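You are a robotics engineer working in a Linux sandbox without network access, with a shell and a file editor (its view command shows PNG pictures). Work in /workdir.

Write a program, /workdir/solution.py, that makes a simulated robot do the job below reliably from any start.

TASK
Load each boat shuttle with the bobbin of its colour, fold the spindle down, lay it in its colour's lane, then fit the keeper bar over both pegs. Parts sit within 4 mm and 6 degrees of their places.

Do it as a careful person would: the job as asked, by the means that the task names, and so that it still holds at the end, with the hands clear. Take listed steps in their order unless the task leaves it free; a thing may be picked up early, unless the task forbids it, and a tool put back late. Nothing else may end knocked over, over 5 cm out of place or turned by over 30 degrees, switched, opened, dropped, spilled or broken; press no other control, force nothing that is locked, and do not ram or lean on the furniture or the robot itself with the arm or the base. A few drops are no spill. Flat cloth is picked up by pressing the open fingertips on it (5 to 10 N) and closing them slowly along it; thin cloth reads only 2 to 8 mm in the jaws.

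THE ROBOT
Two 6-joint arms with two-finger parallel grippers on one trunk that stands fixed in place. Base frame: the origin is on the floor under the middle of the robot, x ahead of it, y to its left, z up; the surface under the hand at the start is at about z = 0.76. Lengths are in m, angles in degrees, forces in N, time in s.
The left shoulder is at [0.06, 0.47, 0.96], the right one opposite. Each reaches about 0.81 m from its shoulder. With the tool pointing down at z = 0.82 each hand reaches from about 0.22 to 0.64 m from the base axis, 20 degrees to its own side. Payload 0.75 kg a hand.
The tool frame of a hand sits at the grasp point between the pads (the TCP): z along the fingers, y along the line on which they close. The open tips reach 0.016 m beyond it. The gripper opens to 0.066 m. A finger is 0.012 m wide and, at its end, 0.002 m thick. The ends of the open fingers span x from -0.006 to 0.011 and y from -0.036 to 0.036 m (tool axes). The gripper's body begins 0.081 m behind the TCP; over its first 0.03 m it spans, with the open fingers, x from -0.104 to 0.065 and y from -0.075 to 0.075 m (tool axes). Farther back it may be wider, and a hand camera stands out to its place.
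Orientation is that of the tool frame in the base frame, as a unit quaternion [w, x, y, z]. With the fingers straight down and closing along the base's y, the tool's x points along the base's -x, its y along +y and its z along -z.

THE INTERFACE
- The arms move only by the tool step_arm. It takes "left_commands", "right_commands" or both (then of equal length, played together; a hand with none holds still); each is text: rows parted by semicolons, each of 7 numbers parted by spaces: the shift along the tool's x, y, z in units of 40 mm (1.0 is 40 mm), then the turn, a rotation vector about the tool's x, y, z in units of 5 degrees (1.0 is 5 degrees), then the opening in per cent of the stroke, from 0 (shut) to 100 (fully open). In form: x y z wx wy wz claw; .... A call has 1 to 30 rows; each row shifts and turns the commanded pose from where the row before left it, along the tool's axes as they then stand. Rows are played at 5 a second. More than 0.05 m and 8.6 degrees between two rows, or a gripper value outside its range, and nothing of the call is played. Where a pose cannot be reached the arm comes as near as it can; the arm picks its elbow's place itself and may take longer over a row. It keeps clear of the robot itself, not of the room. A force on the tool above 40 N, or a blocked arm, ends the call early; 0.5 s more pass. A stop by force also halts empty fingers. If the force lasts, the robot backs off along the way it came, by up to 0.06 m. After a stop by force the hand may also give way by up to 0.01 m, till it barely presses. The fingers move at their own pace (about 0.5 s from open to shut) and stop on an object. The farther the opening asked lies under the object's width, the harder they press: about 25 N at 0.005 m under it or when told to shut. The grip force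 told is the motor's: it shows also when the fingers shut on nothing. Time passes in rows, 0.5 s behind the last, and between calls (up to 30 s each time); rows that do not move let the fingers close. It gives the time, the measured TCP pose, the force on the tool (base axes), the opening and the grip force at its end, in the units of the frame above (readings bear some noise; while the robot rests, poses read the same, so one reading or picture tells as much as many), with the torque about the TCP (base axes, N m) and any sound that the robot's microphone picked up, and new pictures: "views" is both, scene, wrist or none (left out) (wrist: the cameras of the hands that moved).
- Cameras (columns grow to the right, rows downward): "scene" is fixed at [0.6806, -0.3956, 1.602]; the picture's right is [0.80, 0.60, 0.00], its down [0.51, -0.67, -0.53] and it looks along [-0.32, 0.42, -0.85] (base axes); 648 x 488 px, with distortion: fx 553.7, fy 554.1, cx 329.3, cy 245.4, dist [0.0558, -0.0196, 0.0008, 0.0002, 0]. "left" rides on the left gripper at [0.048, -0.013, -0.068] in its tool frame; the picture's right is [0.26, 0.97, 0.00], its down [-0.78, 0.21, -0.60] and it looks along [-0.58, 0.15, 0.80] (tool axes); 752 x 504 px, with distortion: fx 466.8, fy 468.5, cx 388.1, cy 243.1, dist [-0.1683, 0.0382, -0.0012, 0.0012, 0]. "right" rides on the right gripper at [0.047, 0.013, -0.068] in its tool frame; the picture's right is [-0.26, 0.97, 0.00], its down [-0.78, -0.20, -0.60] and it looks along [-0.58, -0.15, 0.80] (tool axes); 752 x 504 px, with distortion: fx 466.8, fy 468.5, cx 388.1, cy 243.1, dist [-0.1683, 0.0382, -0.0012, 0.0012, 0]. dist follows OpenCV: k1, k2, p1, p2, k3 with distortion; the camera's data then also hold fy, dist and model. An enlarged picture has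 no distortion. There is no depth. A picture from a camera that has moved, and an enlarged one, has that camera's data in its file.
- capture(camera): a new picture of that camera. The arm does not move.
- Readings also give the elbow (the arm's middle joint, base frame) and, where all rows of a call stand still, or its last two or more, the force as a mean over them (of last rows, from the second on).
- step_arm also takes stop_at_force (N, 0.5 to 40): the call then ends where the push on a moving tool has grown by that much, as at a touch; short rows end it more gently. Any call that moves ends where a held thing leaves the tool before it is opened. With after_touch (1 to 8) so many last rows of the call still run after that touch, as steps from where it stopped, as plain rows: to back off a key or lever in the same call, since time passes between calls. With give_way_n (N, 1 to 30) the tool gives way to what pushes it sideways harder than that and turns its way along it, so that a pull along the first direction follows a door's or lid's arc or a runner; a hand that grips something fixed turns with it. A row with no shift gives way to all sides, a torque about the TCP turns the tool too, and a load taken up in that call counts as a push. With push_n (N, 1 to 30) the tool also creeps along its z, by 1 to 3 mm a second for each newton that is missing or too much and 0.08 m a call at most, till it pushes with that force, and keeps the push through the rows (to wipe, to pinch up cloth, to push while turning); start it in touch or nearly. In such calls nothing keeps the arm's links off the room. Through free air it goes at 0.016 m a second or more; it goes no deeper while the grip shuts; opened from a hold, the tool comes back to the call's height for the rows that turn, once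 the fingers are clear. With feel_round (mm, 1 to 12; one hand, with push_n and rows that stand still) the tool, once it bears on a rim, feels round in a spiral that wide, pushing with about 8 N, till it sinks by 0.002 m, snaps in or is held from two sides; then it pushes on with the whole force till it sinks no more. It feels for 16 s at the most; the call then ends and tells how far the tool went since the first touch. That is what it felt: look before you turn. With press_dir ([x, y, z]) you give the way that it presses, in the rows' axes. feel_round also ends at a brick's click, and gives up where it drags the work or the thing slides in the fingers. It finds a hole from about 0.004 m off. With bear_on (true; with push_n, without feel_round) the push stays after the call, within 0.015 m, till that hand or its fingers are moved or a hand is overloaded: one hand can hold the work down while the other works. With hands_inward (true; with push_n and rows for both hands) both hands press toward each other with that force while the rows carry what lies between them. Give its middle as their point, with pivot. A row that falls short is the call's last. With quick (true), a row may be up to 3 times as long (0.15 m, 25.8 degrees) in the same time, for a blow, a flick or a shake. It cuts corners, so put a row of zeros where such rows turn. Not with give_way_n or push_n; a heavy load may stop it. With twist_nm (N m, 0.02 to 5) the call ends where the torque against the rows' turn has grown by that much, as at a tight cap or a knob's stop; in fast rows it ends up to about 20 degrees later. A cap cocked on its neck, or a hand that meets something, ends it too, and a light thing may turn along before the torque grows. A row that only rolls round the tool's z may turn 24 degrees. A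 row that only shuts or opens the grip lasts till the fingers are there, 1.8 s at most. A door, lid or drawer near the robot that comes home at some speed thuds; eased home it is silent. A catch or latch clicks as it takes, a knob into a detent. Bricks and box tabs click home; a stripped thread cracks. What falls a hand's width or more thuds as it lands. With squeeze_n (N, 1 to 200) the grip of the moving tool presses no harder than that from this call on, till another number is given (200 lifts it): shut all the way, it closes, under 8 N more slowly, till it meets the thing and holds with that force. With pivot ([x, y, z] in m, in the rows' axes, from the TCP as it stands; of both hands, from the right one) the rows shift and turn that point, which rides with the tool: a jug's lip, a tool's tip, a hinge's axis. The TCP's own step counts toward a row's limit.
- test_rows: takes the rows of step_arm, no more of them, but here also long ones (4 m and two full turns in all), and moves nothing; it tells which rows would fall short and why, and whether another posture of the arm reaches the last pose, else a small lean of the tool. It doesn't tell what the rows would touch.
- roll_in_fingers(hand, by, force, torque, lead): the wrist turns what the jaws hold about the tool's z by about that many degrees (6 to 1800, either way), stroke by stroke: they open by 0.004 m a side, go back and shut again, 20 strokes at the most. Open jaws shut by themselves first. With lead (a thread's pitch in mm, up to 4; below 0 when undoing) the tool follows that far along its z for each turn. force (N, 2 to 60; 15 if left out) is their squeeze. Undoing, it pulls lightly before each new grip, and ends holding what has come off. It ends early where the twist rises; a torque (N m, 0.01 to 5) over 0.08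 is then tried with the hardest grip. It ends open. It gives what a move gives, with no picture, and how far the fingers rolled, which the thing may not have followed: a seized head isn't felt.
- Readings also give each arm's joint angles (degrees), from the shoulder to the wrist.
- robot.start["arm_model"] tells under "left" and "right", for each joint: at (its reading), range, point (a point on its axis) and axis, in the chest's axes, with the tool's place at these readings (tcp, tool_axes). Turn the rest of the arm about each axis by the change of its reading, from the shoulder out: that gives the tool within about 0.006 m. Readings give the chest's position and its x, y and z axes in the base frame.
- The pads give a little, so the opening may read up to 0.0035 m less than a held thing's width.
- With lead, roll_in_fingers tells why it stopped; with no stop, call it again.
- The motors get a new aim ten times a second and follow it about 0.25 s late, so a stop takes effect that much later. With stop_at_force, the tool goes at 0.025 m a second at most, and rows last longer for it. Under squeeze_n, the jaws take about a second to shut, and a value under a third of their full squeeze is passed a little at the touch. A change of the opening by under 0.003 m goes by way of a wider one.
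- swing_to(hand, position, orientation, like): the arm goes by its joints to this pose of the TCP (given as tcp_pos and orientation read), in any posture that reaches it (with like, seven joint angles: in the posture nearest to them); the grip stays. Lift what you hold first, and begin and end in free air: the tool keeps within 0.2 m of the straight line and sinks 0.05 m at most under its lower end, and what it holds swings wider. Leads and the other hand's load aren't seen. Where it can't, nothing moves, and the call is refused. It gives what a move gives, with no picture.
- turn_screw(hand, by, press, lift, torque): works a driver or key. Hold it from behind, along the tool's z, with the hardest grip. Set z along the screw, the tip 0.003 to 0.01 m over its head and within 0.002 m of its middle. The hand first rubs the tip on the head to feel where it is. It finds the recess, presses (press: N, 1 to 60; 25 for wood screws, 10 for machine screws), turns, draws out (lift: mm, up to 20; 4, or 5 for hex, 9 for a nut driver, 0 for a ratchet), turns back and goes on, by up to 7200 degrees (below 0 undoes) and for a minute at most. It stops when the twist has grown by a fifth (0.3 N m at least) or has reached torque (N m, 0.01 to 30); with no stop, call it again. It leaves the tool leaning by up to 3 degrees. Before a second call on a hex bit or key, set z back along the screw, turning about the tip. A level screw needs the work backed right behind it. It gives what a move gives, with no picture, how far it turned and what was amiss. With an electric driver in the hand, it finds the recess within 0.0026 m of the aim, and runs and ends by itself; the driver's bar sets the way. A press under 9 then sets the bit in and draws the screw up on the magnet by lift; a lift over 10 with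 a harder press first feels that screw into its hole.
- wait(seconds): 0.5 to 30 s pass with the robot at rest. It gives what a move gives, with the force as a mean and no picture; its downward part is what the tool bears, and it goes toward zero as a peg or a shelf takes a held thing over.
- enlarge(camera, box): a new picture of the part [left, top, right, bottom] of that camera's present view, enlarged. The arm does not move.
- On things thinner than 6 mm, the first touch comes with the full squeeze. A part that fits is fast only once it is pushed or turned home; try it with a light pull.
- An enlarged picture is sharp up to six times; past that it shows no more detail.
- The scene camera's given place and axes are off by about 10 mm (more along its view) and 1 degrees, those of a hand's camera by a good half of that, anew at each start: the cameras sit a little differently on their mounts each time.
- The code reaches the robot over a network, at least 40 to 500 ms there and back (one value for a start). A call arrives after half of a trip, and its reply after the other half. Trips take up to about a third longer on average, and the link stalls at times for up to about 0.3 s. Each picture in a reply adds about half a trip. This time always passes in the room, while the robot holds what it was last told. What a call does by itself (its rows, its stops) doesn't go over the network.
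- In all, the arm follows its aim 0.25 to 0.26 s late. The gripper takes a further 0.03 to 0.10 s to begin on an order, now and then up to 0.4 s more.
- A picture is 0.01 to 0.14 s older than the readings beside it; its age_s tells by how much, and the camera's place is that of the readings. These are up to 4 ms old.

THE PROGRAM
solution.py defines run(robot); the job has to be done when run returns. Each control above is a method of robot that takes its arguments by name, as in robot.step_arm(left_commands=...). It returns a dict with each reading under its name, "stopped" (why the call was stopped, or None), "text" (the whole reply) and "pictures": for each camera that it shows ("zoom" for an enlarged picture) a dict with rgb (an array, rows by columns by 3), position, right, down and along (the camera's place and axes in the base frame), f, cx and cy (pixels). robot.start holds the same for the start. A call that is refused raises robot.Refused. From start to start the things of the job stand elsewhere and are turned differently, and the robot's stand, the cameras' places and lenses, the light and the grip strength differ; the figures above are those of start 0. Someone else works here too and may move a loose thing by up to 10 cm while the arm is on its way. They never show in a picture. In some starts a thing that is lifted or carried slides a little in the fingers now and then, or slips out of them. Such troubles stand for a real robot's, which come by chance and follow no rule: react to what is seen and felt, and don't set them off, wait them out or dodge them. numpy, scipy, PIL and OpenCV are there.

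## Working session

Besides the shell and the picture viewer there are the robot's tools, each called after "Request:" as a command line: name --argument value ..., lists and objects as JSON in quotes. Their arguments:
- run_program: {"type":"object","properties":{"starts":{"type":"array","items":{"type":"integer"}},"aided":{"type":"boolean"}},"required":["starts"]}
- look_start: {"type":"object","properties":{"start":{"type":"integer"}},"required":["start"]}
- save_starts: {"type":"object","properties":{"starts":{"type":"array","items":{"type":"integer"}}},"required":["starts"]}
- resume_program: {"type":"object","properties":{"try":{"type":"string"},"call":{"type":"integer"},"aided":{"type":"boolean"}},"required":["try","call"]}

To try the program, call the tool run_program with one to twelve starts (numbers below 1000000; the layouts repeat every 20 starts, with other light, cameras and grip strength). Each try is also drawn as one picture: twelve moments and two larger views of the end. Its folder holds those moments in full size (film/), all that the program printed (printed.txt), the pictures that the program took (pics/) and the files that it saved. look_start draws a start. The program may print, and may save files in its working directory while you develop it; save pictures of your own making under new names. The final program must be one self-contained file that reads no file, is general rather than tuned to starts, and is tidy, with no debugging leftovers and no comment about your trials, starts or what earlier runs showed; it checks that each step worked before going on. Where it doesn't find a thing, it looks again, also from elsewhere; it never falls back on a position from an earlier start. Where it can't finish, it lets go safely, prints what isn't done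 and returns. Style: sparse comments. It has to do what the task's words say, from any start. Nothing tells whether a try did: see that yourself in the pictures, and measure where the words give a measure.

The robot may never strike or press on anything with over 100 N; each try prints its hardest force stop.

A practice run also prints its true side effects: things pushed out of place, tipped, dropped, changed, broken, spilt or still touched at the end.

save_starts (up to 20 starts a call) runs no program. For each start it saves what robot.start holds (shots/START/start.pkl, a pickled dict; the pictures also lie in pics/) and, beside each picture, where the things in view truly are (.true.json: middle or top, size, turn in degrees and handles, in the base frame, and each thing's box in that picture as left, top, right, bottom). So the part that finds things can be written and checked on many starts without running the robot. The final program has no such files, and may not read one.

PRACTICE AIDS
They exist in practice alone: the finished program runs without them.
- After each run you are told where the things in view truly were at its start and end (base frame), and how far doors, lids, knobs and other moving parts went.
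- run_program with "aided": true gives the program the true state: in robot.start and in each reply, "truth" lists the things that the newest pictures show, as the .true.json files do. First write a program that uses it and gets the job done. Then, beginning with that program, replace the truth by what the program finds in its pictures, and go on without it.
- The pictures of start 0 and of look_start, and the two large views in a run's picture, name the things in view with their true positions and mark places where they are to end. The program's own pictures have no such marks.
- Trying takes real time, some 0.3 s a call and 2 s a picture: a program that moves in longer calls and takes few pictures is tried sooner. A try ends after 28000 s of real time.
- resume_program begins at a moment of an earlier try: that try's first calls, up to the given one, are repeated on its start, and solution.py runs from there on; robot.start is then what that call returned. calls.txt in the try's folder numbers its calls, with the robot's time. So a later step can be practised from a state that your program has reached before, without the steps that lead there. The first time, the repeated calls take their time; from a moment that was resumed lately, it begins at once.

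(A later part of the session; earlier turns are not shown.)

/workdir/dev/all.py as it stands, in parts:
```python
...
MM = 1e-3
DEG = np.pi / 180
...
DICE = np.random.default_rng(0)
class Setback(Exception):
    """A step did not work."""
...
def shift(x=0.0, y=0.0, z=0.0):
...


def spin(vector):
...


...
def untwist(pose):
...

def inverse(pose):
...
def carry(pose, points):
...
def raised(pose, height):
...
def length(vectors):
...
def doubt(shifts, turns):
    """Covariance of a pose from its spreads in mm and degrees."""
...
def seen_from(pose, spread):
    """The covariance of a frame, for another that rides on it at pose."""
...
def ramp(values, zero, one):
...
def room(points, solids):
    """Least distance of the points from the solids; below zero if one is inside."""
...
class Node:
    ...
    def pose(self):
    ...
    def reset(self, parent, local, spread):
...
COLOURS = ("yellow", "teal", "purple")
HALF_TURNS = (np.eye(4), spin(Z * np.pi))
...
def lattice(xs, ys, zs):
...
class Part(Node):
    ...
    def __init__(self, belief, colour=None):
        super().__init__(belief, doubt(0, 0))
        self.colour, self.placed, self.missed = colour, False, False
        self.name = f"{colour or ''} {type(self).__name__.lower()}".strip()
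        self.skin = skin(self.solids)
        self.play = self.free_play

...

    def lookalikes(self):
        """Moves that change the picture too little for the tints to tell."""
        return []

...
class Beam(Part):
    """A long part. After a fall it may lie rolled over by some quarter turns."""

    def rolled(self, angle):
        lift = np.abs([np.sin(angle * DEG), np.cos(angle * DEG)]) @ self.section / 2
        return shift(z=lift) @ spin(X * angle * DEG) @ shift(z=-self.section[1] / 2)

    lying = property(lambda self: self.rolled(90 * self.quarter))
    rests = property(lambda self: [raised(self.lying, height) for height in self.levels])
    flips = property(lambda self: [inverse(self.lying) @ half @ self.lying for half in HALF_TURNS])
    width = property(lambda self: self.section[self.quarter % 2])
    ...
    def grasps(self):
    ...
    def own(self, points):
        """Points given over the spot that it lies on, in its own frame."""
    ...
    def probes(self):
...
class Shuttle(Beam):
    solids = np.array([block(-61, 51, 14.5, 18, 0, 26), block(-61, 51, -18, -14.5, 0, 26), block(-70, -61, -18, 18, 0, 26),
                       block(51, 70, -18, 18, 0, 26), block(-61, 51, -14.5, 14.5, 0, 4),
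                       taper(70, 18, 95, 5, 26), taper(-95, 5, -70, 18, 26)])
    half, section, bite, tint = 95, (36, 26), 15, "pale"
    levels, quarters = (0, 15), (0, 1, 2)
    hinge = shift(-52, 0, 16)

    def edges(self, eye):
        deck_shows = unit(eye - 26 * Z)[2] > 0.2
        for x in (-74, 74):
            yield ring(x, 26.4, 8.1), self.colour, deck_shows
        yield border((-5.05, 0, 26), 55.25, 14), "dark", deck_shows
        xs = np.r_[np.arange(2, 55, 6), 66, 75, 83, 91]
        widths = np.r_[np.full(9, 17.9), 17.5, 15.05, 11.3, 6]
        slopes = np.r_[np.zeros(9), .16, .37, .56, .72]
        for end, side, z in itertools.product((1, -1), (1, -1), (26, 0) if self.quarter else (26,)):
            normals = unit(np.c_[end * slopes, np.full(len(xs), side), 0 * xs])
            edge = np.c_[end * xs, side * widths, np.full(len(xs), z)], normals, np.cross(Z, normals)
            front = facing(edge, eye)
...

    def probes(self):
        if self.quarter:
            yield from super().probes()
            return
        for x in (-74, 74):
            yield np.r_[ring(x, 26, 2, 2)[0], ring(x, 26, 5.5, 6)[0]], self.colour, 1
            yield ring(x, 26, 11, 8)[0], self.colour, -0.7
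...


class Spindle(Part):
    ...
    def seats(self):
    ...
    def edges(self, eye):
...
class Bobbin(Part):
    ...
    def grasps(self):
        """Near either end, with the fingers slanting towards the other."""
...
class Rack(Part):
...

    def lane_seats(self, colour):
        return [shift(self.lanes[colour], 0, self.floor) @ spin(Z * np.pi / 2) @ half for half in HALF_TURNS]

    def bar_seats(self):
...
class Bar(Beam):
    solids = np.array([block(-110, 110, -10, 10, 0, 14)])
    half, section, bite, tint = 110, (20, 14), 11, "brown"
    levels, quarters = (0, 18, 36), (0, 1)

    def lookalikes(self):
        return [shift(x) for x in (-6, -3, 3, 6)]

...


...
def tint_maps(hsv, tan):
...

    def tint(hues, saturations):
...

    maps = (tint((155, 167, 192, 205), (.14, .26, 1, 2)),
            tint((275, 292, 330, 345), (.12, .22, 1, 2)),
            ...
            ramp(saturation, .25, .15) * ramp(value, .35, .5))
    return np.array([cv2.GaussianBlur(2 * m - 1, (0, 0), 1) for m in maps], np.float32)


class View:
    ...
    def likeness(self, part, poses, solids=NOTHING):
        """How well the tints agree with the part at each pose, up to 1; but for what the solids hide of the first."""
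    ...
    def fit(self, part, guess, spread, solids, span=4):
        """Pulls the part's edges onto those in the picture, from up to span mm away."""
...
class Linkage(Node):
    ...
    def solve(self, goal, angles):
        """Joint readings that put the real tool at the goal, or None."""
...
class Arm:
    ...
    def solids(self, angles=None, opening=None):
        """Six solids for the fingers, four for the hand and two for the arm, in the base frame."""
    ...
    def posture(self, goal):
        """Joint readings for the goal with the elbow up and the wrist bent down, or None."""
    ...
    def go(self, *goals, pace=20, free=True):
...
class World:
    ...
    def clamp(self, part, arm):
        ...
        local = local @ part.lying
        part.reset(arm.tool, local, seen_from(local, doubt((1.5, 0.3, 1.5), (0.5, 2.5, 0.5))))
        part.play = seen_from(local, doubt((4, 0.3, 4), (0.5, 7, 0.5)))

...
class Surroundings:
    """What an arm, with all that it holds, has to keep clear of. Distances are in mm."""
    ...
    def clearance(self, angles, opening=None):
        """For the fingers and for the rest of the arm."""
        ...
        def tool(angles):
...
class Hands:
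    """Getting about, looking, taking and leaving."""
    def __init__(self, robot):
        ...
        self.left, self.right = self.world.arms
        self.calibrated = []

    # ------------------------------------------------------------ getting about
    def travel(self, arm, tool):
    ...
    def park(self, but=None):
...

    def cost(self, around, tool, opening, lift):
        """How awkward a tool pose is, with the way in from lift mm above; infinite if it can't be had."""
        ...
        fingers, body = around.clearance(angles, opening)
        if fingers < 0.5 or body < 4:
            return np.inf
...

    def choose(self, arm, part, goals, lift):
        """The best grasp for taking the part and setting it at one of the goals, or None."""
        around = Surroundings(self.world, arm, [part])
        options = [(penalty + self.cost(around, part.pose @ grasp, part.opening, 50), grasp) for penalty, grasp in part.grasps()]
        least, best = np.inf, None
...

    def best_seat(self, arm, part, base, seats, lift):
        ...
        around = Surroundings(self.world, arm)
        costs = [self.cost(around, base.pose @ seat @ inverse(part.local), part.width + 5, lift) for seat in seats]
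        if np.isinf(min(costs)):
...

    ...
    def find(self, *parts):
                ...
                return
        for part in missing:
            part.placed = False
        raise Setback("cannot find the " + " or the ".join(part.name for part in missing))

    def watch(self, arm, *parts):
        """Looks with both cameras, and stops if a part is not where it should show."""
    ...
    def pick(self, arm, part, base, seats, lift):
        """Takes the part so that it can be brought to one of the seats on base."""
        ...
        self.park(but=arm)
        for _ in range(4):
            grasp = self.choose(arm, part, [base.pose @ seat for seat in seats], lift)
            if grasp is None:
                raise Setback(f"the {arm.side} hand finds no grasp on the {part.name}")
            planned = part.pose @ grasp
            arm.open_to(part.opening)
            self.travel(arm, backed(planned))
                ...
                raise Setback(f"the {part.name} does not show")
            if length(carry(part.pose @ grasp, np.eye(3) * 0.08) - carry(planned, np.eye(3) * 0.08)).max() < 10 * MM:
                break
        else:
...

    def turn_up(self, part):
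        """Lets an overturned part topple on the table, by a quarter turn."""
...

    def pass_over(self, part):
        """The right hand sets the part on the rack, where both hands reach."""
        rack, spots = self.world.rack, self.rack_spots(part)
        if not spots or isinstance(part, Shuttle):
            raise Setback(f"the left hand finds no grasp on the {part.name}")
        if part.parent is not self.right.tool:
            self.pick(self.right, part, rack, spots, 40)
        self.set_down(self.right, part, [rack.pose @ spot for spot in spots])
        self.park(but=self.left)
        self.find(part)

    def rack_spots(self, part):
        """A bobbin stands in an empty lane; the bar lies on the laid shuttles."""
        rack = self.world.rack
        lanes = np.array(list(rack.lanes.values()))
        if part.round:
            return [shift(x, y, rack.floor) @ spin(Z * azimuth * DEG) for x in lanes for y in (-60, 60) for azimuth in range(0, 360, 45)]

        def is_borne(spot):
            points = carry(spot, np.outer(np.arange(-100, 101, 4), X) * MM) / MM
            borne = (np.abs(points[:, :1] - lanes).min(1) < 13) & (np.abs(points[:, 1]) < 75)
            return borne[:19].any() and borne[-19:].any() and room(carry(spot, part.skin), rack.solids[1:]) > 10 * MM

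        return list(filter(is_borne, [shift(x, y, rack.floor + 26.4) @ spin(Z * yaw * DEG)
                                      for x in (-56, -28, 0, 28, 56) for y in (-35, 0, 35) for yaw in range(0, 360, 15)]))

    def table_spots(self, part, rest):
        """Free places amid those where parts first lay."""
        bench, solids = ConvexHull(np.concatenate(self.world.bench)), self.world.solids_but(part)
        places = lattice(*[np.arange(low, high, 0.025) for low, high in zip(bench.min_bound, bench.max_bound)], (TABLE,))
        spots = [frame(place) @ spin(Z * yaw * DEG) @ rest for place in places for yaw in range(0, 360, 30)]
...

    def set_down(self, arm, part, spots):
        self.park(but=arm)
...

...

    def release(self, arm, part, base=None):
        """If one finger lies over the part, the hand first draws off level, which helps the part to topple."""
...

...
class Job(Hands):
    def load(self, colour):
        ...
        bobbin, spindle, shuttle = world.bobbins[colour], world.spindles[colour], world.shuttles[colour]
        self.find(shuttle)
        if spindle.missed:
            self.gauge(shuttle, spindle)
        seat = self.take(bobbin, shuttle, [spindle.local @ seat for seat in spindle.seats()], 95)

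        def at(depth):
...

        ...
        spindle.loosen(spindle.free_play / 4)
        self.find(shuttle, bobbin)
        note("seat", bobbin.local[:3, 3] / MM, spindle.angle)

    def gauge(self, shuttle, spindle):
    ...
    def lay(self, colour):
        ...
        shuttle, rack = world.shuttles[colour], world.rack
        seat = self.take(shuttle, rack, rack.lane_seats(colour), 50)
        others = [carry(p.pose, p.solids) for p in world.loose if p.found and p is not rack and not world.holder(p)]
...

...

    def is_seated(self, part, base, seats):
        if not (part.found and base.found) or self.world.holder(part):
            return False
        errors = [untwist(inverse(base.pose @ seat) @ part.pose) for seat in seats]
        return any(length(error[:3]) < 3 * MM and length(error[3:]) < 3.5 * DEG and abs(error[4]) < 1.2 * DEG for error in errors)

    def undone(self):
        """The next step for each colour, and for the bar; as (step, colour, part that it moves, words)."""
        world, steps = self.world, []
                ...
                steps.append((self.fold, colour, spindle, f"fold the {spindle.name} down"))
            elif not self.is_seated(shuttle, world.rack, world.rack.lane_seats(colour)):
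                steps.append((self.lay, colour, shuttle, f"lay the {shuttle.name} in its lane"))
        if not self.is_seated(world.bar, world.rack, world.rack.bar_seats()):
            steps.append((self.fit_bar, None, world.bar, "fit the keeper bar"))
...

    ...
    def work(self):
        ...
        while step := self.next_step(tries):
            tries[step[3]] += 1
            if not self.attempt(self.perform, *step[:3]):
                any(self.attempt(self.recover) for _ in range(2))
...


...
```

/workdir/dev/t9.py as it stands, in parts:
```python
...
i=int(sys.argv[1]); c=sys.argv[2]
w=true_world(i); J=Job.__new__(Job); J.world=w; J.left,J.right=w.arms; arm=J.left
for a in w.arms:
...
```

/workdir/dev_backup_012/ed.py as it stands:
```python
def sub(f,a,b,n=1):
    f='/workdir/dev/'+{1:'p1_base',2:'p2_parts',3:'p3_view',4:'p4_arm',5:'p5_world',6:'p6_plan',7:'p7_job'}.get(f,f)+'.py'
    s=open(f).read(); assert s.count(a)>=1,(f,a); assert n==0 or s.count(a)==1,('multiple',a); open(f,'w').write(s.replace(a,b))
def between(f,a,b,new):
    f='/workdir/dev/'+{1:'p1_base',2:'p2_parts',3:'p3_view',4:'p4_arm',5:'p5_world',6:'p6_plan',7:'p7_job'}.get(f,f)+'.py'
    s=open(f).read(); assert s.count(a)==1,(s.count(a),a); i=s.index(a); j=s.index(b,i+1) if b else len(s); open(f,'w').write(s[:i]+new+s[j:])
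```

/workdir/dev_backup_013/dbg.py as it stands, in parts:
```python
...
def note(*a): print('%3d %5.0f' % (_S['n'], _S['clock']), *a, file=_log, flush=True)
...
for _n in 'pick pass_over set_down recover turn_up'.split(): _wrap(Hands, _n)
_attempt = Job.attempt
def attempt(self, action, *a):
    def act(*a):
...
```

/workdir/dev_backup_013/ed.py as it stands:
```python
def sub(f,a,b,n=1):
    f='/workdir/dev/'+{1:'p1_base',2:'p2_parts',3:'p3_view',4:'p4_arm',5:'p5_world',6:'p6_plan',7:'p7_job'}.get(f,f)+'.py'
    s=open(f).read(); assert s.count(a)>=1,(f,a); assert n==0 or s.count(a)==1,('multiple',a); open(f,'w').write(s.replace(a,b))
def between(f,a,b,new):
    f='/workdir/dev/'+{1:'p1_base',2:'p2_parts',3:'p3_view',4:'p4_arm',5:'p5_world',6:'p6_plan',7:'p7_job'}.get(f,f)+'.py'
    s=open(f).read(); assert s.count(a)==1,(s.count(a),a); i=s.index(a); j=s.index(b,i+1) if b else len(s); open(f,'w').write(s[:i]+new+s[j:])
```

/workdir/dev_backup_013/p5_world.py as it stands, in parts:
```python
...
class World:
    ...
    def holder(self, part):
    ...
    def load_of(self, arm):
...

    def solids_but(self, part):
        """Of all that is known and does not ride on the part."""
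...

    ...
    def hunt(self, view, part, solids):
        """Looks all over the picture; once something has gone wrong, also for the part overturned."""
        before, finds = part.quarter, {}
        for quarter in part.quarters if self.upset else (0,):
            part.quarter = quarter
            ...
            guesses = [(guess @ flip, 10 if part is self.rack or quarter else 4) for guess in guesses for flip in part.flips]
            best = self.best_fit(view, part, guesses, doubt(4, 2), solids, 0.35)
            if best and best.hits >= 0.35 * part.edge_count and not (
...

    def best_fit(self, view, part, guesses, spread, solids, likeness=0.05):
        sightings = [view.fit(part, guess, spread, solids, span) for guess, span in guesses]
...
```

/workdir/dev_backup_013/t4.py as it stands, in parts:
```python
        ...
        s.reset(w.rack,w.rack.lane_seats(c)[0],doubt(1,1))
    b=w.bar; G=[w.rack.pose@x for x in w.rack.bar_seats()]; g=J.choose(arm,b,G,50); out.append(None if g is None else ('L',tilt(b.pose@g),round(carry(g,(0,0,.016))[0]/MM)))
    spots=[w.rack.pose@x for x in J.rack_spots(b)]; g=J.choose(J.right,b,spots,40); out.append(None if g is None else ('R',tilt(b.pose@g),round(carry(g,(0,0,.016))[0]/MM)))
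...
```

```bash
cd /workdir/dev && cat > e1.py <<'EOF'
from ed import *
# A overexposure
between(3,"    maps = (tint((155","    return np.array([cv2.Gauss",'''    glare = ramp(value, .86, .94)
    burnt = ramp(saturation, .1, .05) * glare
    maps = (tint((155, 167, 192, 205), (.14, .26, 1, 2)),
            tint((275, 292, 330, 345), (.12, .22, 1, 2)),
            np.maximum(tint((37, 43, 60, 70), (.36, .5, 1, 2)), tint((48, 52, 62, 70), (.18, .28, 1, 2)) * glare),
            np.maximum(tint((24, 30, 50, 60), (.05, .13, .55, .7)) * ramp(value, .15, .3), burnt),
            np.maximum(tint((28, 34, 66, 80), (.02, .06, tan - .1, tan - .04)) * ramp(value, .3, .45), burnt),
            tint((5, 14, 28, 33), (.18, .3, 1, 2)),
            ramp(saturation, .25, .15) * ramp(value, .35, .5))
''')
between(5,"    def best_fit(","\n\n\n# ----" if 0 else "",'''    def best_fit(self, view, part, guesses, spread, solids, likeness=None):
        """Near the expected place, edges that fit well count even if the tints are off."""
        def is_good(sighting):
            if likeness is None and sighting.share > 0.85 and sighting.hits > part.edge_count / 2:
                return True
            return sighting.share > 0.6 and view.likeness(part, sighting.pose[None], solids)[0] > (likeness or 0.05)

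        sightings = [view.fit(part, guess, spread, solids, span) for guess, span in guesses]
        return max(filter(is_good, sightings), key=lambda sighting: sighting.score, default=None)
''')
# B fallen flag
sub(5,'''"""Looks all over the picture; once something has gone wrong, also for the part overturned."""''','''"""Looks all over the picture; for a part that may have fallen, also overturned."""''')
sub(5,"for quarter in part.quarters if self.upset else (0,):","for quarter in part.quarters if part.fallen else (0,):")
sub(5,"doubt(4, 2), solids, 0.35)","doubt(4, 2), solids, 0.5 if quarter else 0.35)")
sub(2,"        self.colour, self.placed, self.missed = colour, False, False\n","        self.colour = colour\n        self.placed = self.missed = self.fallen = False\n")
sub(2,'''    def lookalikes(self):
        """Moves that''','''    def lose(self):
        self.placed, self.fallen = False, True

    def lookalikes(self):
        """Moves that''')
sub(7,'''        for part in missing:
            part.placed = False
''','''        for part in missing:
            part.lose()
''')
sub(7,"            part.placed = False\n            raise Setback(f\"the {part.name} slipped","            part.lose()\n            raise Setback(f\"the {part.name} slipped")
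sub(7,"            part.placed = False\n            raise Setback(f\"the fingers missed","            part.lose()\n            raise Setback(f\"the fingers missed")
sub(7,"        part.placed = False\n        self.find(part)","        part.lose()\n        self.find(part)")
sub(2,'''            yield from super().probes()
            return
''','''            yield from super().probes()
            yield self.own(lattice((-77, -71, 71, 77), (-3, 3), (self.height,))), self.colour, -1
            return
''')
sub('p8_steps',"        self.find(shuttle)\n        if spindle.missed:","        self.find(shuttle)\n        self.set_upright(shuttle)\n        if spindle.missed:")
sub('p8_steps',"        self.find(shuttle, bobbin)\n        self.park(but=arm)\n","        self.find(shuttle)\n        self.set_upright(shuttle)\n        self.find(shuttle, bobbin)\n        self.park(but=arm)\n")
sub(7,'''        for _ in range(4):
            if part.quarter:
                self.turn_up(part)
        if part.quarter:
            raise Setback(f"the {part.name} stays overturned")
''','''        self.set_upright(part)
''')
sub(7,'''    def turn_up(self, part):''','''    def set_upright(self, part):
        for _ in range(4):
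            if part.quarter:
                self.turn_up(part)
        if part.quarter:
            raise Setback(f"the {part.name} stays overturned")

    def turn_up(self, part):''')
# D seats
between('p8_steps',"        errors = [untwist(inverse(base.pose @ seat)","\n    def undone",'''        marks = lattice((-part.half, part.half), (-part.width / 2, part.width / 2), (0,)) * MM
        errors = [carry(inverse(base.pose @ seat) @ part.pose, marks) - marks for seat in seats]
        return any((np.abs(error) / MM < part.leeway).all() for error in errors)
''')
sub(2,"    levels, quarters = (0, 15), (0, 1, 2)\n","    levels, quarters, leeway = (0, 15), (0, 1, 2), (4, 4, 3.5)\n")
sub(2,"    levels, quarters = (0, 18, 36), (0, 1)\n","    levels, quarters, leeway = (0, 18, 36), (0, 1), (9, 7, 7)\n")
sub(2,'''"""A long part. After a fall it may lie rolled over by some quarter turns."""''','''"""A long part. After a fall it may lie rolled over by some quarter turns.
    Within leeway of its seat, the rack leaves it no other way to rest than seated."""''')
sub(2,"        return [shift(x) for x in (-6, -3, 3, 6)]","        return [] if isinstance(self.parent, Rack) else [shift(x) for x in (-6, -3, 3, 6)]")
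# E/F put away
between(7,"    def set_down(self","    def release(",'''    def set_down(self, arm, part, *choices):
        """Leaves the part at the handiest spot of the first list that has one."""
        self.park(but=arm)
        around = Surroundings(self.world, arm)
        for spots in choices:
            costs = [self.cost(around, raised(spot @ inverse(part.local), 7), part.width + 9, 40)
                     + 40 * length(spot[:3, 3] - self.left.linkage.pivots[1]) for spot in spots]
            if min(costs, default=np.inf) < np.inf:
                break
        else:
            raise Setback(f"there is no room to set the {part.name} down")
        spot = spots[np.argmin(costs)]
        self.travel(arm, raised(spot @ inverse(part.local), 30))
        self.watch(arm, part)
        arm.go(raised(spot @ inverse(part.local), 6), pace=12)
        arm.go(raised(spot @ inverse(part.local), -0.5), pace=5, free=False)
        self.release(arm, part)

    def put_away(self, arm):
        part = self.world.load_of(arm)
        on_rack = [self.world.rack.pose @ spot for spot in self.rack_spots(part, [part.colour])]
        self.set_down(arm, part, on_rack, self.table_spots(part, part.lying))

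''')
between(7,"    def pass_over(self","    def table_spots(",'''    def pass_over(self, part):
        """The right hand sets the part on the rack, where both hands reach."""
        rack, spots = self.world.rack, self.rack_spots(part)
        if not spots:
            raise Setback(f"the left hand finds no grasp on the {part.name}")
        if part.parent is not self.right.tool:
            self.pick(self.right, part, rack, spots, 40)
        self.set_down(self.right, part, [rack.pose @ spot for spot in spots])
        self.park(but=self.left)
        self.find(part)

    def rack_spots(self, part, colours=COLOURS):
        """A bobbin stands in an empty lane of these colours; the bar lies on the laid shuttles."""
        world, rack = self.world, self.world.rack
        laid = [colour for colour in COLOURS if world.is_seated(world.shuttles[colour])]
        if not rack.found or isinstance(part, Shuttle) or part.quarter:
            return []
        if part.round:
            return [shift(rack.lanes[colour], y, rack.floor) @ spin(Z * azimuth * DEG)
                    for colour in colours if colour not in laid for y in (-60, 60) for azimuth in range(0, 360, 45)]

        def is_borne(spot):
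            points = carry(spot, np.outer(np.arange(-100, 101, 4), X) * MM) / MM
            borne = (np.abs(points[:, :1] - [rack.lanes[colour] for colour in laid]) < 13).any(1) & (np.abs(points[:, 1]) < 75)
            return borne[:19].any() and borne[-19:].any() and room(carry(spot, part.skin), rack.solids[1:]) > 10 * MM

        return list(filter(is_borne, [shift(x, y, rack.floor + 26.4) @ spin(Z * yaw * DEG)
                                      for x in (-56, -28, 0, 28, 56) for y in (-35, 0, 35) for yaw in range(0, 360, 15)]))

''')
sub(7,".max() < 10 * MM\n                and room(",".max() < 0\n                and room(")
# is_seated -> World
between('p8_steps',"    def is_seated(","    def undone","")
sub('p8_steps',"not self.is_seated(shuttle, world.rack, world.rack.lane_seats(colour))","not world.is_seated(shuttle)")
sub('p8_steps',"not self.is_seated(world.bar, world.rack, world.rack.bar_seats())","not world.is_seated(world.bar)")
sub(5,"    def solids_but(self, part):",'''    def is_seated(self, part):
        if not (part.found and self.rack.found) or self.holder(part):
            return False
        marks = lattice((-part.half, part.half), (-part.width / 2, part.width / 2), (0,)) * MM
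        errors = [carry(inverse(self.rack.pose @ seat) @ part.pose, marks) - marks for seat in self.rack.seats(part)]
        return any((np.abs(error) / MM < part.leeway).all() for error in errors)

    def solids_but(self, part):''')
between(2,"    def lane_seats(self","    def edges(self, eye):\n        for colour, x",'''    def seats(self, part):
        """Where a shuttle or the bar belongs, either way round."""
        seat = shift(self.lanes[part.colour], 0, self.floor) @ spin(Z * np.pi / 2) if part.colour else shift(z=self.shoulder)
        return [seat @ half for half in HALF_TURNS]

''')
sub('p8_steps',"rack.lane_seats(colour)","rack.seats(shuttle)")
sub('p8_steps',"rack.bar_seats()","rack.seats(bar)")
EOF
python3 e1.py && cd .. && sed -i "s/w.rack.lane_seats(\([^)]*\))/w.rack.seats(w.shuttles[\1])/g; s/w.rack.bar_seats()/w.rack.seats(w.bar)/g" dev/t4.py dev/t9.py && ./mk.sh && tail -15 dev/p5_world.py
```

```text
1901 solution.py
        if not finds:
            return None
        self.discover(part, view.camera.pose @ finds[part.quarter].pose)
        expected = inverse(view.camera.pose) @ part.pose
        return view.fit(part, part.without_spin(finds[part.quarter].pose, expected), doubt(4, 2), solids)

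    def best_fit(self, view, part, guesses, spread, solids, likeness=None):
        """Near the expected place, edges that fit well count even if the tints are off."""
        def is_good(sighting):
            if likeness is None and sighting.share > 0.85 and sighting.hits > part.edge_count / 2:
                return True
            return sighting.share > 0.6 and view.likeness(part, sighting.pose[None], solids)[0] > (likeness or 0.05)

        sightings = [view.fit(part, guess, spread, solids, span) for guess, span in guesses]
        return max(filter(is_good, sightings), key=lambda sighting: sighting.score, default=None)
```

```bash
cd /workdir/dev && cat > e2.py <<'EOF'
from ed import *
sub(5,"        part.reset(arm.tool, local, seen_from(local","        part.fallen = False\n        part.reset(arm.tool, local, seen_from(local")
sub(7,"    def cost(self, around, tool, opening, lift):","    def cost(self, around, tool, opening, lift, margin=0):")
sub(7,"        if fingers < 0.5 or body < 4:","        if fingers < 0.5 + margin or body < 4 + margin:")
sub(7,"part.width + 5, lift) for seat in seats]","part.width + 5, lift, -2) for seat in seats]")
sub(7,"        options = [(penalty + self.cost(around, part.pose @ grasp, part.opening, 50), grasp) for penalty, grasp in part.grasps()]",
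"        options = [(penalty + DICE.uniform(0, self.whim) + self.cost(around, part.pose @ grasp, part.opening, 50), grasp)\n                   for penalty, grasp in part.grasps()]")
sub(7,'''"""The best grasp for taking the part and setting it at one of the goals, or None."""''','''"""The best grasp for taking the part and setting it at one of the goals, or None. Whim varies the choice."""''')
sub(7,"        self.calibrated = []\n","        self.calibrated, self.whim = [], 0\n")
sub('p8_steps',"            tries[step[3]] += 1\n","            self.whim = 8 * max(tries[step[3]] - 1, 0)\n            tries[step[3]] += 1\n")
sub('dbg',"_attempt = Job.attempt\n",'''_best_seat = Hands.best_seat
def best_seat(self, arm, part, base, seats, lift):
    around = Surroundings(self.world, arm); costs = [self.cost(around, base.pose @ seat @ inverse(part.local), part.width + 5, lift) for seat in seats]
    if np.isinf(min(costs)):
        note('INFEASIBLE', carry(inverse(part.local), (0, 0, .016)) / MM, base.pose[:3, 3])
        for seat in seats[:4]:
            T = base.pose @ seat @ inverse(part.local); q = arm.posture(T)
            note('   ', T[:3, 3], T[:3, 0], q if q is None else (q / DEG, around.clearance(q, part.width + 5), arm.linkage.solve(raised(T, lift), q) is None))
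    return _best_seat(self, arm, part, base, seats, lift)
Hands.best_seat = best_seat
_attempt = Job.attempt
''')
EOF
python3 e2.py; cat > stress.py <<'EOF'

# ================= dev only: lets go of one carried thing on its way
_play = Arm.play; _travel = Hands.travel; _D = dict(armed=False, done=False, count=0)
def travel(self, arm, tool):
    part = self.world.load_of(arm)
    if 'rng' not in _D:
        r = _D['rng'] = np.random.default_rng(int(abs(self.robot.start['pictures']['scene']['position'][0]) * 1e7))
        _D['kind'] = r.choice(KINDS); _D['nth'] = r.integers(0, 2 if _D['kind'] == 'Bar' else 3); _D['share'] = r.uniform(.15, .95)
    if part is not None and type(part).__name__ == _D['kind'] and not _D['done']:
        _D['armed'] = _D['count'] == _D['nth']; _D['count'] += 1
    _travel(self, arm, tool)
Hands.travel = travel
def play(self, aims, views='none'):
    if _D['armed'] and len(aims) > 3:
        _D['armed'] = False; _D['done'] = True; k = max(1, int(len(aims) * _D['share'])); _play(self, aims[:k]); note('LET GO', _D['kind'], self.tool.pose[:3, 3])
        self.claw = 100; _play(self, aims[k - 1:k] * 2); self.claw = 0; aims = aims[k - 1:k] * 2 + aims[k:]
    _play(self, aims, views)
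Arm.play = play
KINDS = ['Shuttle', 'Shuttle', 'Bobbin', 'Bobbin', 'Bar']
EOF
cd .. && ./mk.sh && cat dev/sm.sh; timeout 300 python3 dev/t4.py 17 3
```

```text
1914 solution.py
#!/bin/sh
# summary of runs: sm.sh 010
for d in /workdir/runs/$1_*; do echo "== $(basename $d) $(tail -1 $d/log.txt)"; grep -E 'SETBACK|STOPPED|REFUSED|TEXT|Error' $d/log.txt | cut -c1-170 | head -${2:-12}; doneTraceback (most recent call last):
  File "/workdir/dev/t4.py", line 10, in <module>
    b,sp=w.bobbins[c],w.spindles[c]; g=J.choose(arm,b,[sp.pose@s for s in sp.seats()],95); out.append(None if g is None else tilt(b.pose@g))
                                       ~~~~~~~~^^^^^^^^^^^^^^^^^^^^^^^^^^^^^^^^^^^^^^^^^^
  File "/workdir/dev/all.py", line 1304, in choose
    options = [(penalty + DICE.uniform(0, self.whim) + self.cost(around, part.pose @ grasp, part.opening, 50), grasp)
                                          ^^^^^^^^^
AttributeError: 'Job' object has no attribute 'whim'
```

```bash
cd /workdir && sed -i 's/J.world=w;/J.world=w; J.whim=0;/' dev/t4.py dev/t9.py && timeout 300 python3 dev/t4.py 17 3
```

```text
17 [30, 40, 60, (0, 26), (10, 26), (0, 0), None, ('R', 10, -26)] 130 7s
3 [20, 30, 30, (10, 0), (0, 26), (0, 26), None, ('R', 20, 26)] 130 6s
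```

Request:
run_program --starts '[37,4,32,28,19,38,39,40]' --aided true

```text
start 37: the program ran to its end; ended at 902 s after 487 calls; force stops 0; side effects: none; picture: runs/014_start37/film.png
truly, at the start (base frame, m): shuttle rack middle [0.439, 0.078, 0.789], turned -93.0 degrees; purple boat shuttle middle [0.472, 0.294, 0.773], turned 176.0 degrees; purple weft bobbin middle [0.53, -0.118, 0.814], turned -96.0 degrees; yellow boat shuttle middle [0.569, 0.407, 0.773], turned 14.0 degrees; yellow weft bobbin middle [0.411, -0.105, 0.814], turned -96.0 degrees; teal boat shuttle middle [0.454, 0.228, 0.773], turned -180.0 degrees; teal weft bobbin middle [0.47, -0.112, 0.814], turned -96.0 degrees; keeper bar middle [0.439, -0.197, 0.767], turned 8.0 degrees; peg board middle [0.47, -0.112, 0.778], turned -96.0 degrees; teal shuttle spindle middle [0.506, 0.228, 0.805], turned to 90.0 degrees (shut 0.0, open 90.0); purple shuttle spindle middle [0.524, 0.291, 0.805], turned to 90.0 degrees (shut 0.0, open 90.0); yellow shuttle spindle middle [0.519, 0.394, 0.805], turned to 90.0 degrees (shut 0.0, open 90.0); yarn scale tare button middle [0.644, 0.155, 0.781], slid to -0.0 (shut 0.0, open 0.002)
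truly, at the end (base frame, m): shuttle rack middle [0.439, 0.077, 0.789], turned -93.0 degrees; purple boat shuttle middle [0.44, 0.133, 0.783], turned 177.0 degrees; purple weft bobbin middle [0.437, 0.133, 0.785], turned 87.0 degrees; yellow boat shuttle middle [0.439, 0.078, 0.783], turned -3.0 degrees; yellow weft bobbin middle [0.442, 0.078, 0.785], turned -92.0 degrees; teal boat shuttle middle [0.436, 0.021, 0.783], turned 177.0 degrees; teal weft bobbin middle [0.434, 0.021, 0.785], turned -93.0 degrees; keeper bar middle [0.445, -0.187, 0.767], turned 7.0 degrees
truly, parts that move: teal shuttle spindle turns from 0 (shut) to 90 (open) degrees: 90 at the start, -0 to 90 on the way, -0 at the end; purple shuttle spindle turns from 0 (shut) to 90 (open) degrees: 90 at the start, -0 to 90 on the way, -0 at the end; yellow shuttle spindle turns from 0 (shut) to 90 (open) degrees: 90 at the start, -0 to 90 on the way, -0 at the end; yarn scale tare button slides from 0 (shut) to 2 (open) mm: -0 at the start, -0 to -0 on the way, -0 at the end
Setback: the left arm cannot reach
Setback: the left arm cannot reach
Setback: the left arm cannot reach
Setback: the left arm cannot reach
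Setback: the left arm cannot reach
Setback: the fingers missed the bar
Setback: the fingers did not get round the bar
Setback: the fingers did not get round the bar
Setback: the fingers missed the bar
Setback: the fingers did not get round the bar
Setback: the fingers missed the bar
Not done: fit the keeper bar

start 4: the program ran to its end; ended at 503 s after 317 calls; force stops 0; side effects: none; picture: runs/014_start4/film.png
truly, at the start (base frame, m): shuttle rack middle [0.384, 0.099, 0.789], turned -88.0 degrees; purple boat shuttle middle [0.414, 0.345, 0.773], turned -178.0 degrees; purple weft bobbin middle [0.432, -0.073, 0.814], turned -92.0 degrees; yellow boat shuttle middle [0.404, 0.428, 0.773], turned 176.0 degrees; yellow weft bobbin middle [0.312, -0.07, 0.814], turned -92.0 degrees; teal boat shuttle middle [0.398, 0.277, 0.773], turned 178.0 degrees; teal weft bobbin middle [0.372, -0.072, 0.814], turned -92.0 degrees; keeper bar middle [0.409, -0.21, 0.767], turned -157.0 degrees; teal shuttle spindle middle [0.45, 0.275, 0.805], turned to 90.0 degrees (shut 0.0, open 90.0); peg board middle [0.372, -0.072, 0.778], turned -92.0 degrees; purple shuttle spindle middle [0.466, 0.347, 0.805], turned to 90.0 degrees (shut 0.0, open 90.0); yarn scale tare button middle [0.594, 0.205, 0.781], slid to -0.0 (shut 0.0, open 0.002); yellow shuttle spindle middle [0.456, 0.424, 0.805], turned to 90.0 degrees (shut 0.0, open 90.0)
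truly, at the end (base frame, m): shuttle rack middle [0.384, 0.098, 0.789], turned -88.0 degrees; purple boat shuttle middle [0.383, 0.154, 0.783], turned -178.0 degrees; purple weft bobbin middle [0.381, 0.154, 0.785], turned -88.0 degrees; yellow boat shuttle middle [0.384, 0.098, 0.783], turned -178.0 degrees; yellow weft bobbin middle [0.382, 0.098, 0.785], turned -88.0 degrees; teal boat shuttle middle [0.385, 0.043, 0.783], turned -178.0 degrees; teal weft bobbin middle [0.383, 0.043, 0.785], turned -88.0 degrees; keeper bar middle [0.384, 0.098, 0.806], turned -88.0 degrees; taut yarn hank middle [0.626, -0.55, 0.813], turned -90.0 degrees; purple shuttle spindle middle [0.406, 0.155, 0.786], turned to -0.0 degrees (shut 0.0, open 90.0)
truly, parts that move: teal shuttle spindle turns from 0 (shut) to 90 (open) degrees: 90 at the start, -0 to 90 on the way, -0 at the end; purple shuttle spindle turns from 0 (shut) to 90 (open) degrees: 90 at the start, -0 to 90 on the way, -0 at the end; yarn scale tare button slides from 0 (shut) to 2 (open) mm: -0 at the start, -0 to -0 on the way, -0 at the end; yellow shuttle spindle turns from 0 (shut) to 90 (open) degrees: 90 at the start, -0 to 90 on the way, -0 at the end
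Setback: the left arm stopped: stopped in row 1 (left hand): the held thing left the tool; the commanded pose is now the measured one
All three shuttles are loaded and laid, and the bar is fitted.

start 32: the program ran to its end; ended at 522 s after 302 calls; force stops 0; side effects: none; picture: runs/014_start32/film.png
truly, at the start (base frame, m): shuttle rack middle [0.353, 0.126, 0.789], turned -89.0 degrees; purple boat shuttle middle [0.35, 0.344, 0.773], turned 176.0 degrees; purple weft bobbin middle [0.384, -0.05, 0.814], turned -82.0 degrees; yellow boat shuttle middle [0.353, 0.419, 0.773], turned -178.0 degrees; yellow weft bobbin middle [0.265, -0.066, 0.814], turned -82.0 degrees; teal boat shuttle middle [0.351, 0.276, 0.773], turned 178.0 degrees; teal weft bobbin middle [0.325, -0.058, 0.814], turned -82.0 degrees; keeper bar middle [0.388, -0.221, 0.767], turned 118.0 degrees; peg board middle [0.325, -0.058, 0.778], turned -82.0 degrees; teal shuttle spindle middle [0.403, 0.274, 0.805], turned to 90.0 degrees (shut 0.0, open 90.0); purple shuttle spindle middle [0.401, 0.34, 0.805], turned to 90.0 degrees (shut 0.0, open 90.0); yarn scale tare button middle [0.544, 0.205, 0.781], slid to -0.0 (shut 0.0, open 0.002); yellow shuttle spindle middle [0.405, 0.421, 0.805], turned to 90.0 degrees (shut 0.0, open 90.0)
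truly, at the end (base frame, m): shuttle rack middle [0.353, 0.124, 0.789], turned -89.0 degrees; purple boat shuttle middle [0.351, 0.18, 0.783], turned -178.0 degrees; purple weft bobbin middle [0.348, 0.18, 0.785], turned -88.0 degrees; yellow boat shuttle middle [0.352, 0.124, 0.783], turned -178.0 degrees; yellow weft bobbin middle [0.35, 0.123, 0.785], turned 92.0 degrees; teal boat shuttle middle [0.354, 0.068, 0.783], turned -179.0 degrees; teal weft bobbin middle [0.352, 0.068, 0.785], turned -89.0 degrees; keeper bar middle [0.353, 0.125, 0.806], turned 91.0 degrees; taut yarn hank middle [0.576, -0.55, 0.813], turned -90.0 degrees; purple shuttle spindle middle [0.374, 0.18, 0.786], turned to -0.0 degrees (shut 0.0, open 90.0); yellow shuttle spindle middle [0.375, 0.124, 0.786], turned to -0.0 degrees (shut 0.0, open 90.0)
truly, parts that move: teal shuttle spindle turns from 0 (shut) to 90 (open) degrees: 90 at the start, -0 to 90 on the way, -0 at the end; purple shuttle spindle turns from 0 (shut) to 90 (open) degrees: 90 at the start, -0 to 90 on the way, -0 at the end; yarn scale tare button slides from 0 (shut) to 2 (open) mm: -0 at the start, -0 to -0 on the way, -0 at the end; yellow shuttle spindle turns from 0 (shut) to 90 (open) degrees: 90 at the start, -0 to 90 on the way, -0 at the end
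All three shuttles are loaded and laid, and the bar is fitted.

start 28: the program ran to its end; ended at 517 s after 324 calls; force stops 0; side effects: none; picture: runs/014_start28/film.png
truly, at the start (base frame, m): shuttle rack middle [0.408, 0.101, 0.789], turned -93.0 degrees; purple boat shuttle middle [0.406, 0.368, 0.773], turned 174.0 degrees; purple weft bobbin middle [0.458, -0.079, 0.814], turned -95.0 degrees; yellow boat shuttle middle [0.407, 0.434, 0.773], turned 179.0 degrees; yellow weft bobbin middle [0.338, -0.068, 0.814], turned -95.0 degrees; teal boat shuttle middle [0.417, 0.279, 0.773], turned -169.0 degrees; teal weft bobbin middle [0.398, -0.074, 0.814], turned -95.0 degrees; keeper bar middle [0.384, -0.209, 0.767], turned -27.0 degrees; peg board middle [0.398, -0.074, 0.778], turned -95.0 degrees; teal shuttle spindle middle [0.468, 0.289, 0.805], turned to 90.0 degrees (shut 0.0, open 90.0); purple shuttle spindle middle [0.458, 0.363, 0.805], turned to 90.0 degrees (shut 0.0, open 90.0); yarn scale tare button middle [0.594, 0.205, 0.781], slid to -0.0 (shut 0.0, open 0.002); yellow shuttle spindle middle [0.459, 0.433, 0.805], turned to 90.0 degrees (shut 0.0, open 90.0)
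truly, at the end (base frame, m): shuttle rack middle [0.408, 0.101, 0.789], turned -93.0 degrees; purple boat shuttle middle [0.409, 0.156, 0.783], turned 177.0 degrees; purple weft bobbin middle [0.408, 0.156, 0.785], turned -93.0 degrees; yellow boat shuttle middle [0.407, 0.1, 0.783], turned 177.0 degrees; yellow weft bobbin middle [0.405, 0.1, 0.785], turned -93.0 degrees; teal boat shuttle middle [0.405, 0.044, 0.783], turned 178.0 degrees; teal weft bobbin middle [0.403, 0.045, 0.785], turned -93.0 degrees; keeper bar middle [0.408, 0.101, 0.806], turned 87.0 degrees; taut yarn hank middle [0.626, -0.55, 0.813], turned -90.0 degrees; purple shuttle spindle middle [0.432, 0.155, 0.786], turned to -0.0 degrees (shut 0.0, open 90.0)
truly, parts that move: teal shuttle spindle turns from 0 (shut) to 90 (open) degrees: 90 at the start, -0 to 90 on the way, -0 at the end; purple shuttle spindle turns from 0 (shut) to 90 (open) degrees: 90 at the start, -0 to 90 on the way, -0 at the end; yarn scale tare button slides from 0 (shut) to 2 (open) mm: -0 at the start, -0 to -0 on the way, -0 at the end; yellow shuttle spindle turns from 0 (shut) to 90 (open) degrees: 90 at the start, -0 to 90 on the way, -0 at the end
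All three shuttles are loaded and laid, and the bar is fitted.

start 19: the program ran to its end; ended at 577 s after 298 calls; force stops 0; side effects: none; picture: runs/014_start19/film.png
truly, at the start (base frame, m): shuttle rack middle [0.396, 0.064, 0.789], turned -95.0 degrees; purple boat shuttle middle [0.457, 0.287, 0.774], turned 0.0 degrees; purple weft bobbin middle [0.434, -0.126, 0.814], turned -103.0 degrees; yellow boat shuttle middle [0.522, 0.374, 0.773], turned -177.0 degrees; yellow weft bobbin middle [0.317, -0.098, 0.814], turned -103.0 degrees; teal boat shuttle middle [0.408, 0.23, 0.773], turned 180.0 degrees; teal weft bobbin middle [0.376, -0.112, 0.814], turned -103.0 degrees; keeper bar middle [0.409, -0.289, 0.767], turned -38.0 degrees; teal shuttle spindle middle [0.46, 0.23, 0.805], turned to 90.0 degrees (shut 0.0, open 90.0); purple shuttle spindle middle [0.405, 0.287, 0.806], turned to 90.0 degrees (shut 0.0, open 90.0); peg board middle [0.376, -0.112, 0.778], turned -103.0 degrees; yarn scale tare button middle [0.594, 0.155, 0.781], slid to -0.0 (shut 0.0, open 0.002); yellow shuttle spindle middle [0.574, 0.377, 0.805], turned to 90.0 degrees (shut 0.0, open 90.0); yarn scale middle [0.68, 0.21, 0.771], turned -90.0 degrees
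truly, at the end (base frame, m): shuttle rack middle [0.396, 0.064, 0.789], turned -95.0 degrees; purple boat shuttle middle [0.401, 0.12, 0.783], turned -4.0 degrees; purple weft bobbin middle [0.403, 0.12, 0.785], turned 84.0 degrees; yellow boat shuttle middle [0.396, 0.063, 0.783], turned 175.0 degrees; yellow weft bobbin middle [0.394, 0.063, 0.785], turned -95.0 degrees; teal boat shuttle middle [0.392, 0.007, 0.783], turned 175.0 degrees; teal weft bobbin middle [0.39, 0.007, 0.785], turned -95.0 degrees; keeper bar middle [0.396, 0.065, 0.806], turned -94.0 degrees; taut yarn hank middle [0.626, -0.6, 0.813], turned -90.0 degrees; purple shuttle spindle middle [0.378, 0.122, 0.786], turned to -0.0 degrees (shut 0.0, open 90.0)
truly, parts that move: teal shuttle spindle turns from 0 (shut) to 90 (open) degrees: 90 at the start, -0 to 90 on the way, -0 at the end; purple shuttle spindle turns from 0 (shut) to 90 (open) degrees: 90 at the start, -0 to 90 on the way, -0 at the end; yarn scale tare button slides from 0 (shut) to 2 (open) mm: -0 at the start, -0 to -0 on the way, -0 at the end; yellow shuttle spindle turns from 0 (shut) to 90 (open) degrees: 90 at the start, -0 to 90 on the way, -0 at the end
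All three shuttles are loaded and laid, and the bar is fitted.

start 38: the program ran to its end; ended at 477 s after 288 calls; force stops 0; side effects: none; picture: runs/014_start38/film.png
truly, at the start (base frame, m): shuttle rack middle [0.399, 0.17, 0.789], turned -97.0 degrees; purple boat shuttle middle [0.413, 0.405, 0.773], turned -177.0 degrees; purple weft bobbin middle [0.471, -0.019, 0.814], turned -98.0 degrees; yellow boat shuttle middle [0.457, 0.473, 0.773], turned -3.0 degrees; yellow weft bobbin middle [0.352, -0.002, 0.814], turned -98.0 degrees; teal boat shuttle middle [0.382, 0.335, 0.773], turned 178.0 degrees; teal weft bobbin middle [0.412, -0.01, 0.814], turned -98.0 degrees; keeper bar middle [0.412, -0.115, 0.767], turned -25.0 degrees; teal shuttle spindle middle [0.434, 0.333, 0.805], turned to 90.0 degrees (shut 0.0, open 90.0); purple shuttle spindle middle [0.465, 0.408, 0.805], turned to 90.0 degrees (shut 0.0, open 90.0); yellow shuttle spindle middle [0.405, 0.476, 0.805], turned to 90.0 degrees (shut 0.0, open 90.0); peg board middle [0.412, -0.01, 0.778], turned -98.0 degrees; yarn scale tare button middle [0.594, 0.255, 0.781], slid to -0.0 (shut 0.0, open 0.002); yarn scale middle [0.68, 0.31, 0.771], turned -90.0 degrees
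truly, at the end (base frame, m): shuttle rack middle [0.399, 0.17, 0.789], turned -96.0 degrees; purple boat shuttle middle [0.404, 0.224, 0.783], turned 174.0 degrees; purple weft bobbin middle [0.402, 0.225, 0.785], turned 86.0 degrees; yellow boat shuttle middle [0.4, 0.17, 0.783], turned -6.0 degrees; yellow weft bobbin middle [0.403, 0.17, 0.785], turned 84.0 degrees; teal boat shuttle middle [0.392, 0.113, 0.783], turned 174.0 degrees; teal weft bobbin middle [0.39, 0.113, 0.785], turned -96.0 degrees; keeper bar middle [0.399, 0.17, 0.806], turned -96.0 degrees; purple shuttle spindle middle [0.427, 0.222, 0.786], turned to -0.0 degrees (shut 0.0, open 90.0); yellow shuttle spindle middle [0.378, 0.173, 0.786], turned to -0.0 degrees (shut 0.0, open 90.0); taut yarn hank middle [0.626, -0.5, 0.813], turned -90.0 degrees
truly, parts that move: teal shuttle spindle turns from 0 (shut) to 90 (open) degrees: 90 at the start, -0 to 90 on the way, -0 at the end; purple shuttle spindle turns from 0 (shut) to 90 (open) degrees: 90 at the start, -0 to 90 on the way, -0 at the end; yellow shuttle spindle turns from 0 (shut) to 90 (open) degrees: 90 at the start, -0 to 90 on the way, -0 at the end; yarn scale tare button slides from 0 (shut) to 2 (open) mm: -0 at the start, -0 to -0 on the way, -0 at the end
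All three shuttles are loaded and laid, and the bar is fitted.

start 39: the program ran to its end; ended at 498 s after 312 calls; force stops 0; side effects: none; picture: runs/014_start39/film.png
truly, at the start (base frame, m): shuttle rack middle [0.396, 0.064, 0.789], turned -95.0 degrees; purple boat shuttle middle [0.457, 0.287, 0.774], turned 0.0 degrees; purple weft bobbin middle [0.434, -0.126, 0.814], turned -103.0 degrees; yellow boat shuttle middle [0.522, 0.374, 0.773], turned -177.0 degrees; yellow weft bobbin middle [0.317, -0.098, 0.814], turned -103.0 degrees; teal boat shuttle middle [0.408, 0.23, 0.773], turned 180.0 degrees; teal weft bobbin middle [0.376, -0.112, 0.814], turned -103.0 degrees; keeper bar middle [0.409, -0.289, 0.767], turned -38.0 degrees; peg board middle [0.376, -0.112, 0.778], turned -103.0 degrees; teal shuttle spindle middle [0.46, 0.23, 0.805], turned to 90.0 degrees (shut 0.0, open 90.0); purple shuttle spindle middle [0.405, 0.287, 0.806], turned to 90.0 degrees (shut 0.0, open 90.0); yarn scale tare button middle [0.594, 0.155, 0.781], slid to -0.0 (shut 0.0, open 0.002)
truly, at the end (base frame, m): shuttle rack middle [0.396, 0.065, 0.789], turned -95.0 degrees; purple boat shuttle middle [0.401, 0.122, 0.783], turned -5.0 degrees; purple weft bobbin middle [0.403, 0.122, 0.785], turned 85.0 degrees; yellow boat shuttle middle [0.396, 0.065, 0.783], turned 175.0 degrees; yellow weft bobbin middle [0.394, 0.066, 0.785], turned -95.0 degrees; teal boat shuttle middle [0.392, 0.01, 0.783], turned 175.0 degrees; teal weft bobbin middle [0.39, 0.011, 0.785], turned -95.0 degrees; keeper bar middle [0.396, 0.066, 0.806], turned -95.0 degrees; taut yarn hank middle [0.626, -0.6, 0.813], turned -90.0 degrees; purple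 shuttle spindle middle [0.378, 0.124, 0.786], turned to -0.0 degrees (shut 0.0, open 90.0)
truly, parts that move: teal shuttle spindle turns from 0 (shut) to 90 (open) degrees: 90 at the start, -0 to 90 on the way, -0 at the end; purple shuttle spindle turns from 0 (shut) to 90 (open) degrees: 90 at the start, -0 to 90 on the way, -0 at the end; yarn scale tare button slides from 0 (shut) to 2 (open) mm: -0 at the start, -0 to -0 on the way, -0 at the end; yellow shuttle spindle turns from 0 (shut) to 90 (open) degrees: 90 at the start, -0 to 90 on the way, -0 at the end
All three shuttles are loaded and laid, and the bar is fitted.

start 40: the program ran to its end; ended at 541 s after 308 calls; force stops 0; side effects: none; picture: runs/014_start40/film.png
truly, at the start (base frame, m): shuttle rack middle [0.405, 0.104, 0.789], turned -89.0 degrees; purple boat shuttle middle [0.414, 0.349, 0.773], turned -175.0 degrees; purple weft bobbin middle [0.468, -0.06, 0.814], turned -90.0 degrees; yellow boat shuttle middle [0.419, 0.411, 0.773], turned 179.0 degrees; yellow weft bobbin middle [0.348, -0.06, 0.814], turned -90.0 degrees; teal boat shuttle middle [0.423, 0.25, 0.773], turned 179.0 degrees; teal weft bobbin middle [0.408, -0.06, 0.814], turned -90.0 degrees; keeper bar middle [0.41, -0.236, 0.767], turned -87.0 degrees; peg board middle [0.408, -0.06, 0.778], turned -90.0 degrees; teal shuttle spindle middle [0.475, 0.25, 0.805], turned to 90.0 degrees (shut 0.0, open 90.0); purple shuttle spindle middle [0.466, 0.353, 0.805], turned to 90.0 degrees (shut 0.0, open 90.0); yellow shuttle spindle middle [0.471, 0.41, 0.805], turned to 90.0 degrees (shut 0.0, open 90.0)
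truly, at the end (base frame, m): shuttle rack middle [0.405, 0.104, 0.789], turned -89.0 degrees; purple boat shuttle middle [0.404, 0.159, 0.783], turned -179.0 degrees; purple weft bobbin middle [0.402, 0.159, 0.785], turned 101.0 degrees; yellow boat shuttle middle [0.406, 0.103, 0.783], turned -179.0 degrees; yellow weft bobbin middle [0.404, 0.103, 0.785], turned -89.0 degrees; teal boat shuttle middle [0.408, 0.048, 0.783], turned 1.0 degrees; teal weft bobbin middle [0.409, 0.048, 0.785], turned 91.0 degrees; keeper bar middle [0.406, 0.104, 0.806], turned 91.0 degrees; taut yarn hank middle [0.626, -0.55, 0.813], turned -90.0 degrees; purple shuttle spindle middle [0.427, 0.16, 0.786], turned to -0.0 degrees (shut 0.0, open 90.0)
truly, parts that move: teal shuttle spindle turns from 0 (shut) to 90 (open) degrees: 90 at the start, -0 to 90 on the way, -0 at the end; purple shuttle spindle turns from 0 (shut) to 90 (open) degrees: 90 at the start, -0 to 90 on the way, -0 at the end; yellow shuttle spindle turns from 0 (shut) to 90 (open) degrees: 90 at the start, -0 to 90 on the way, -0 at the end; yarn scale tare button slides from 0 (shut) to 2 (open) mm: -0 at the start, -0 to -0 on the way, -0 at the end
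All three shuttles are loaded and laid, and the bar is fitted.
```

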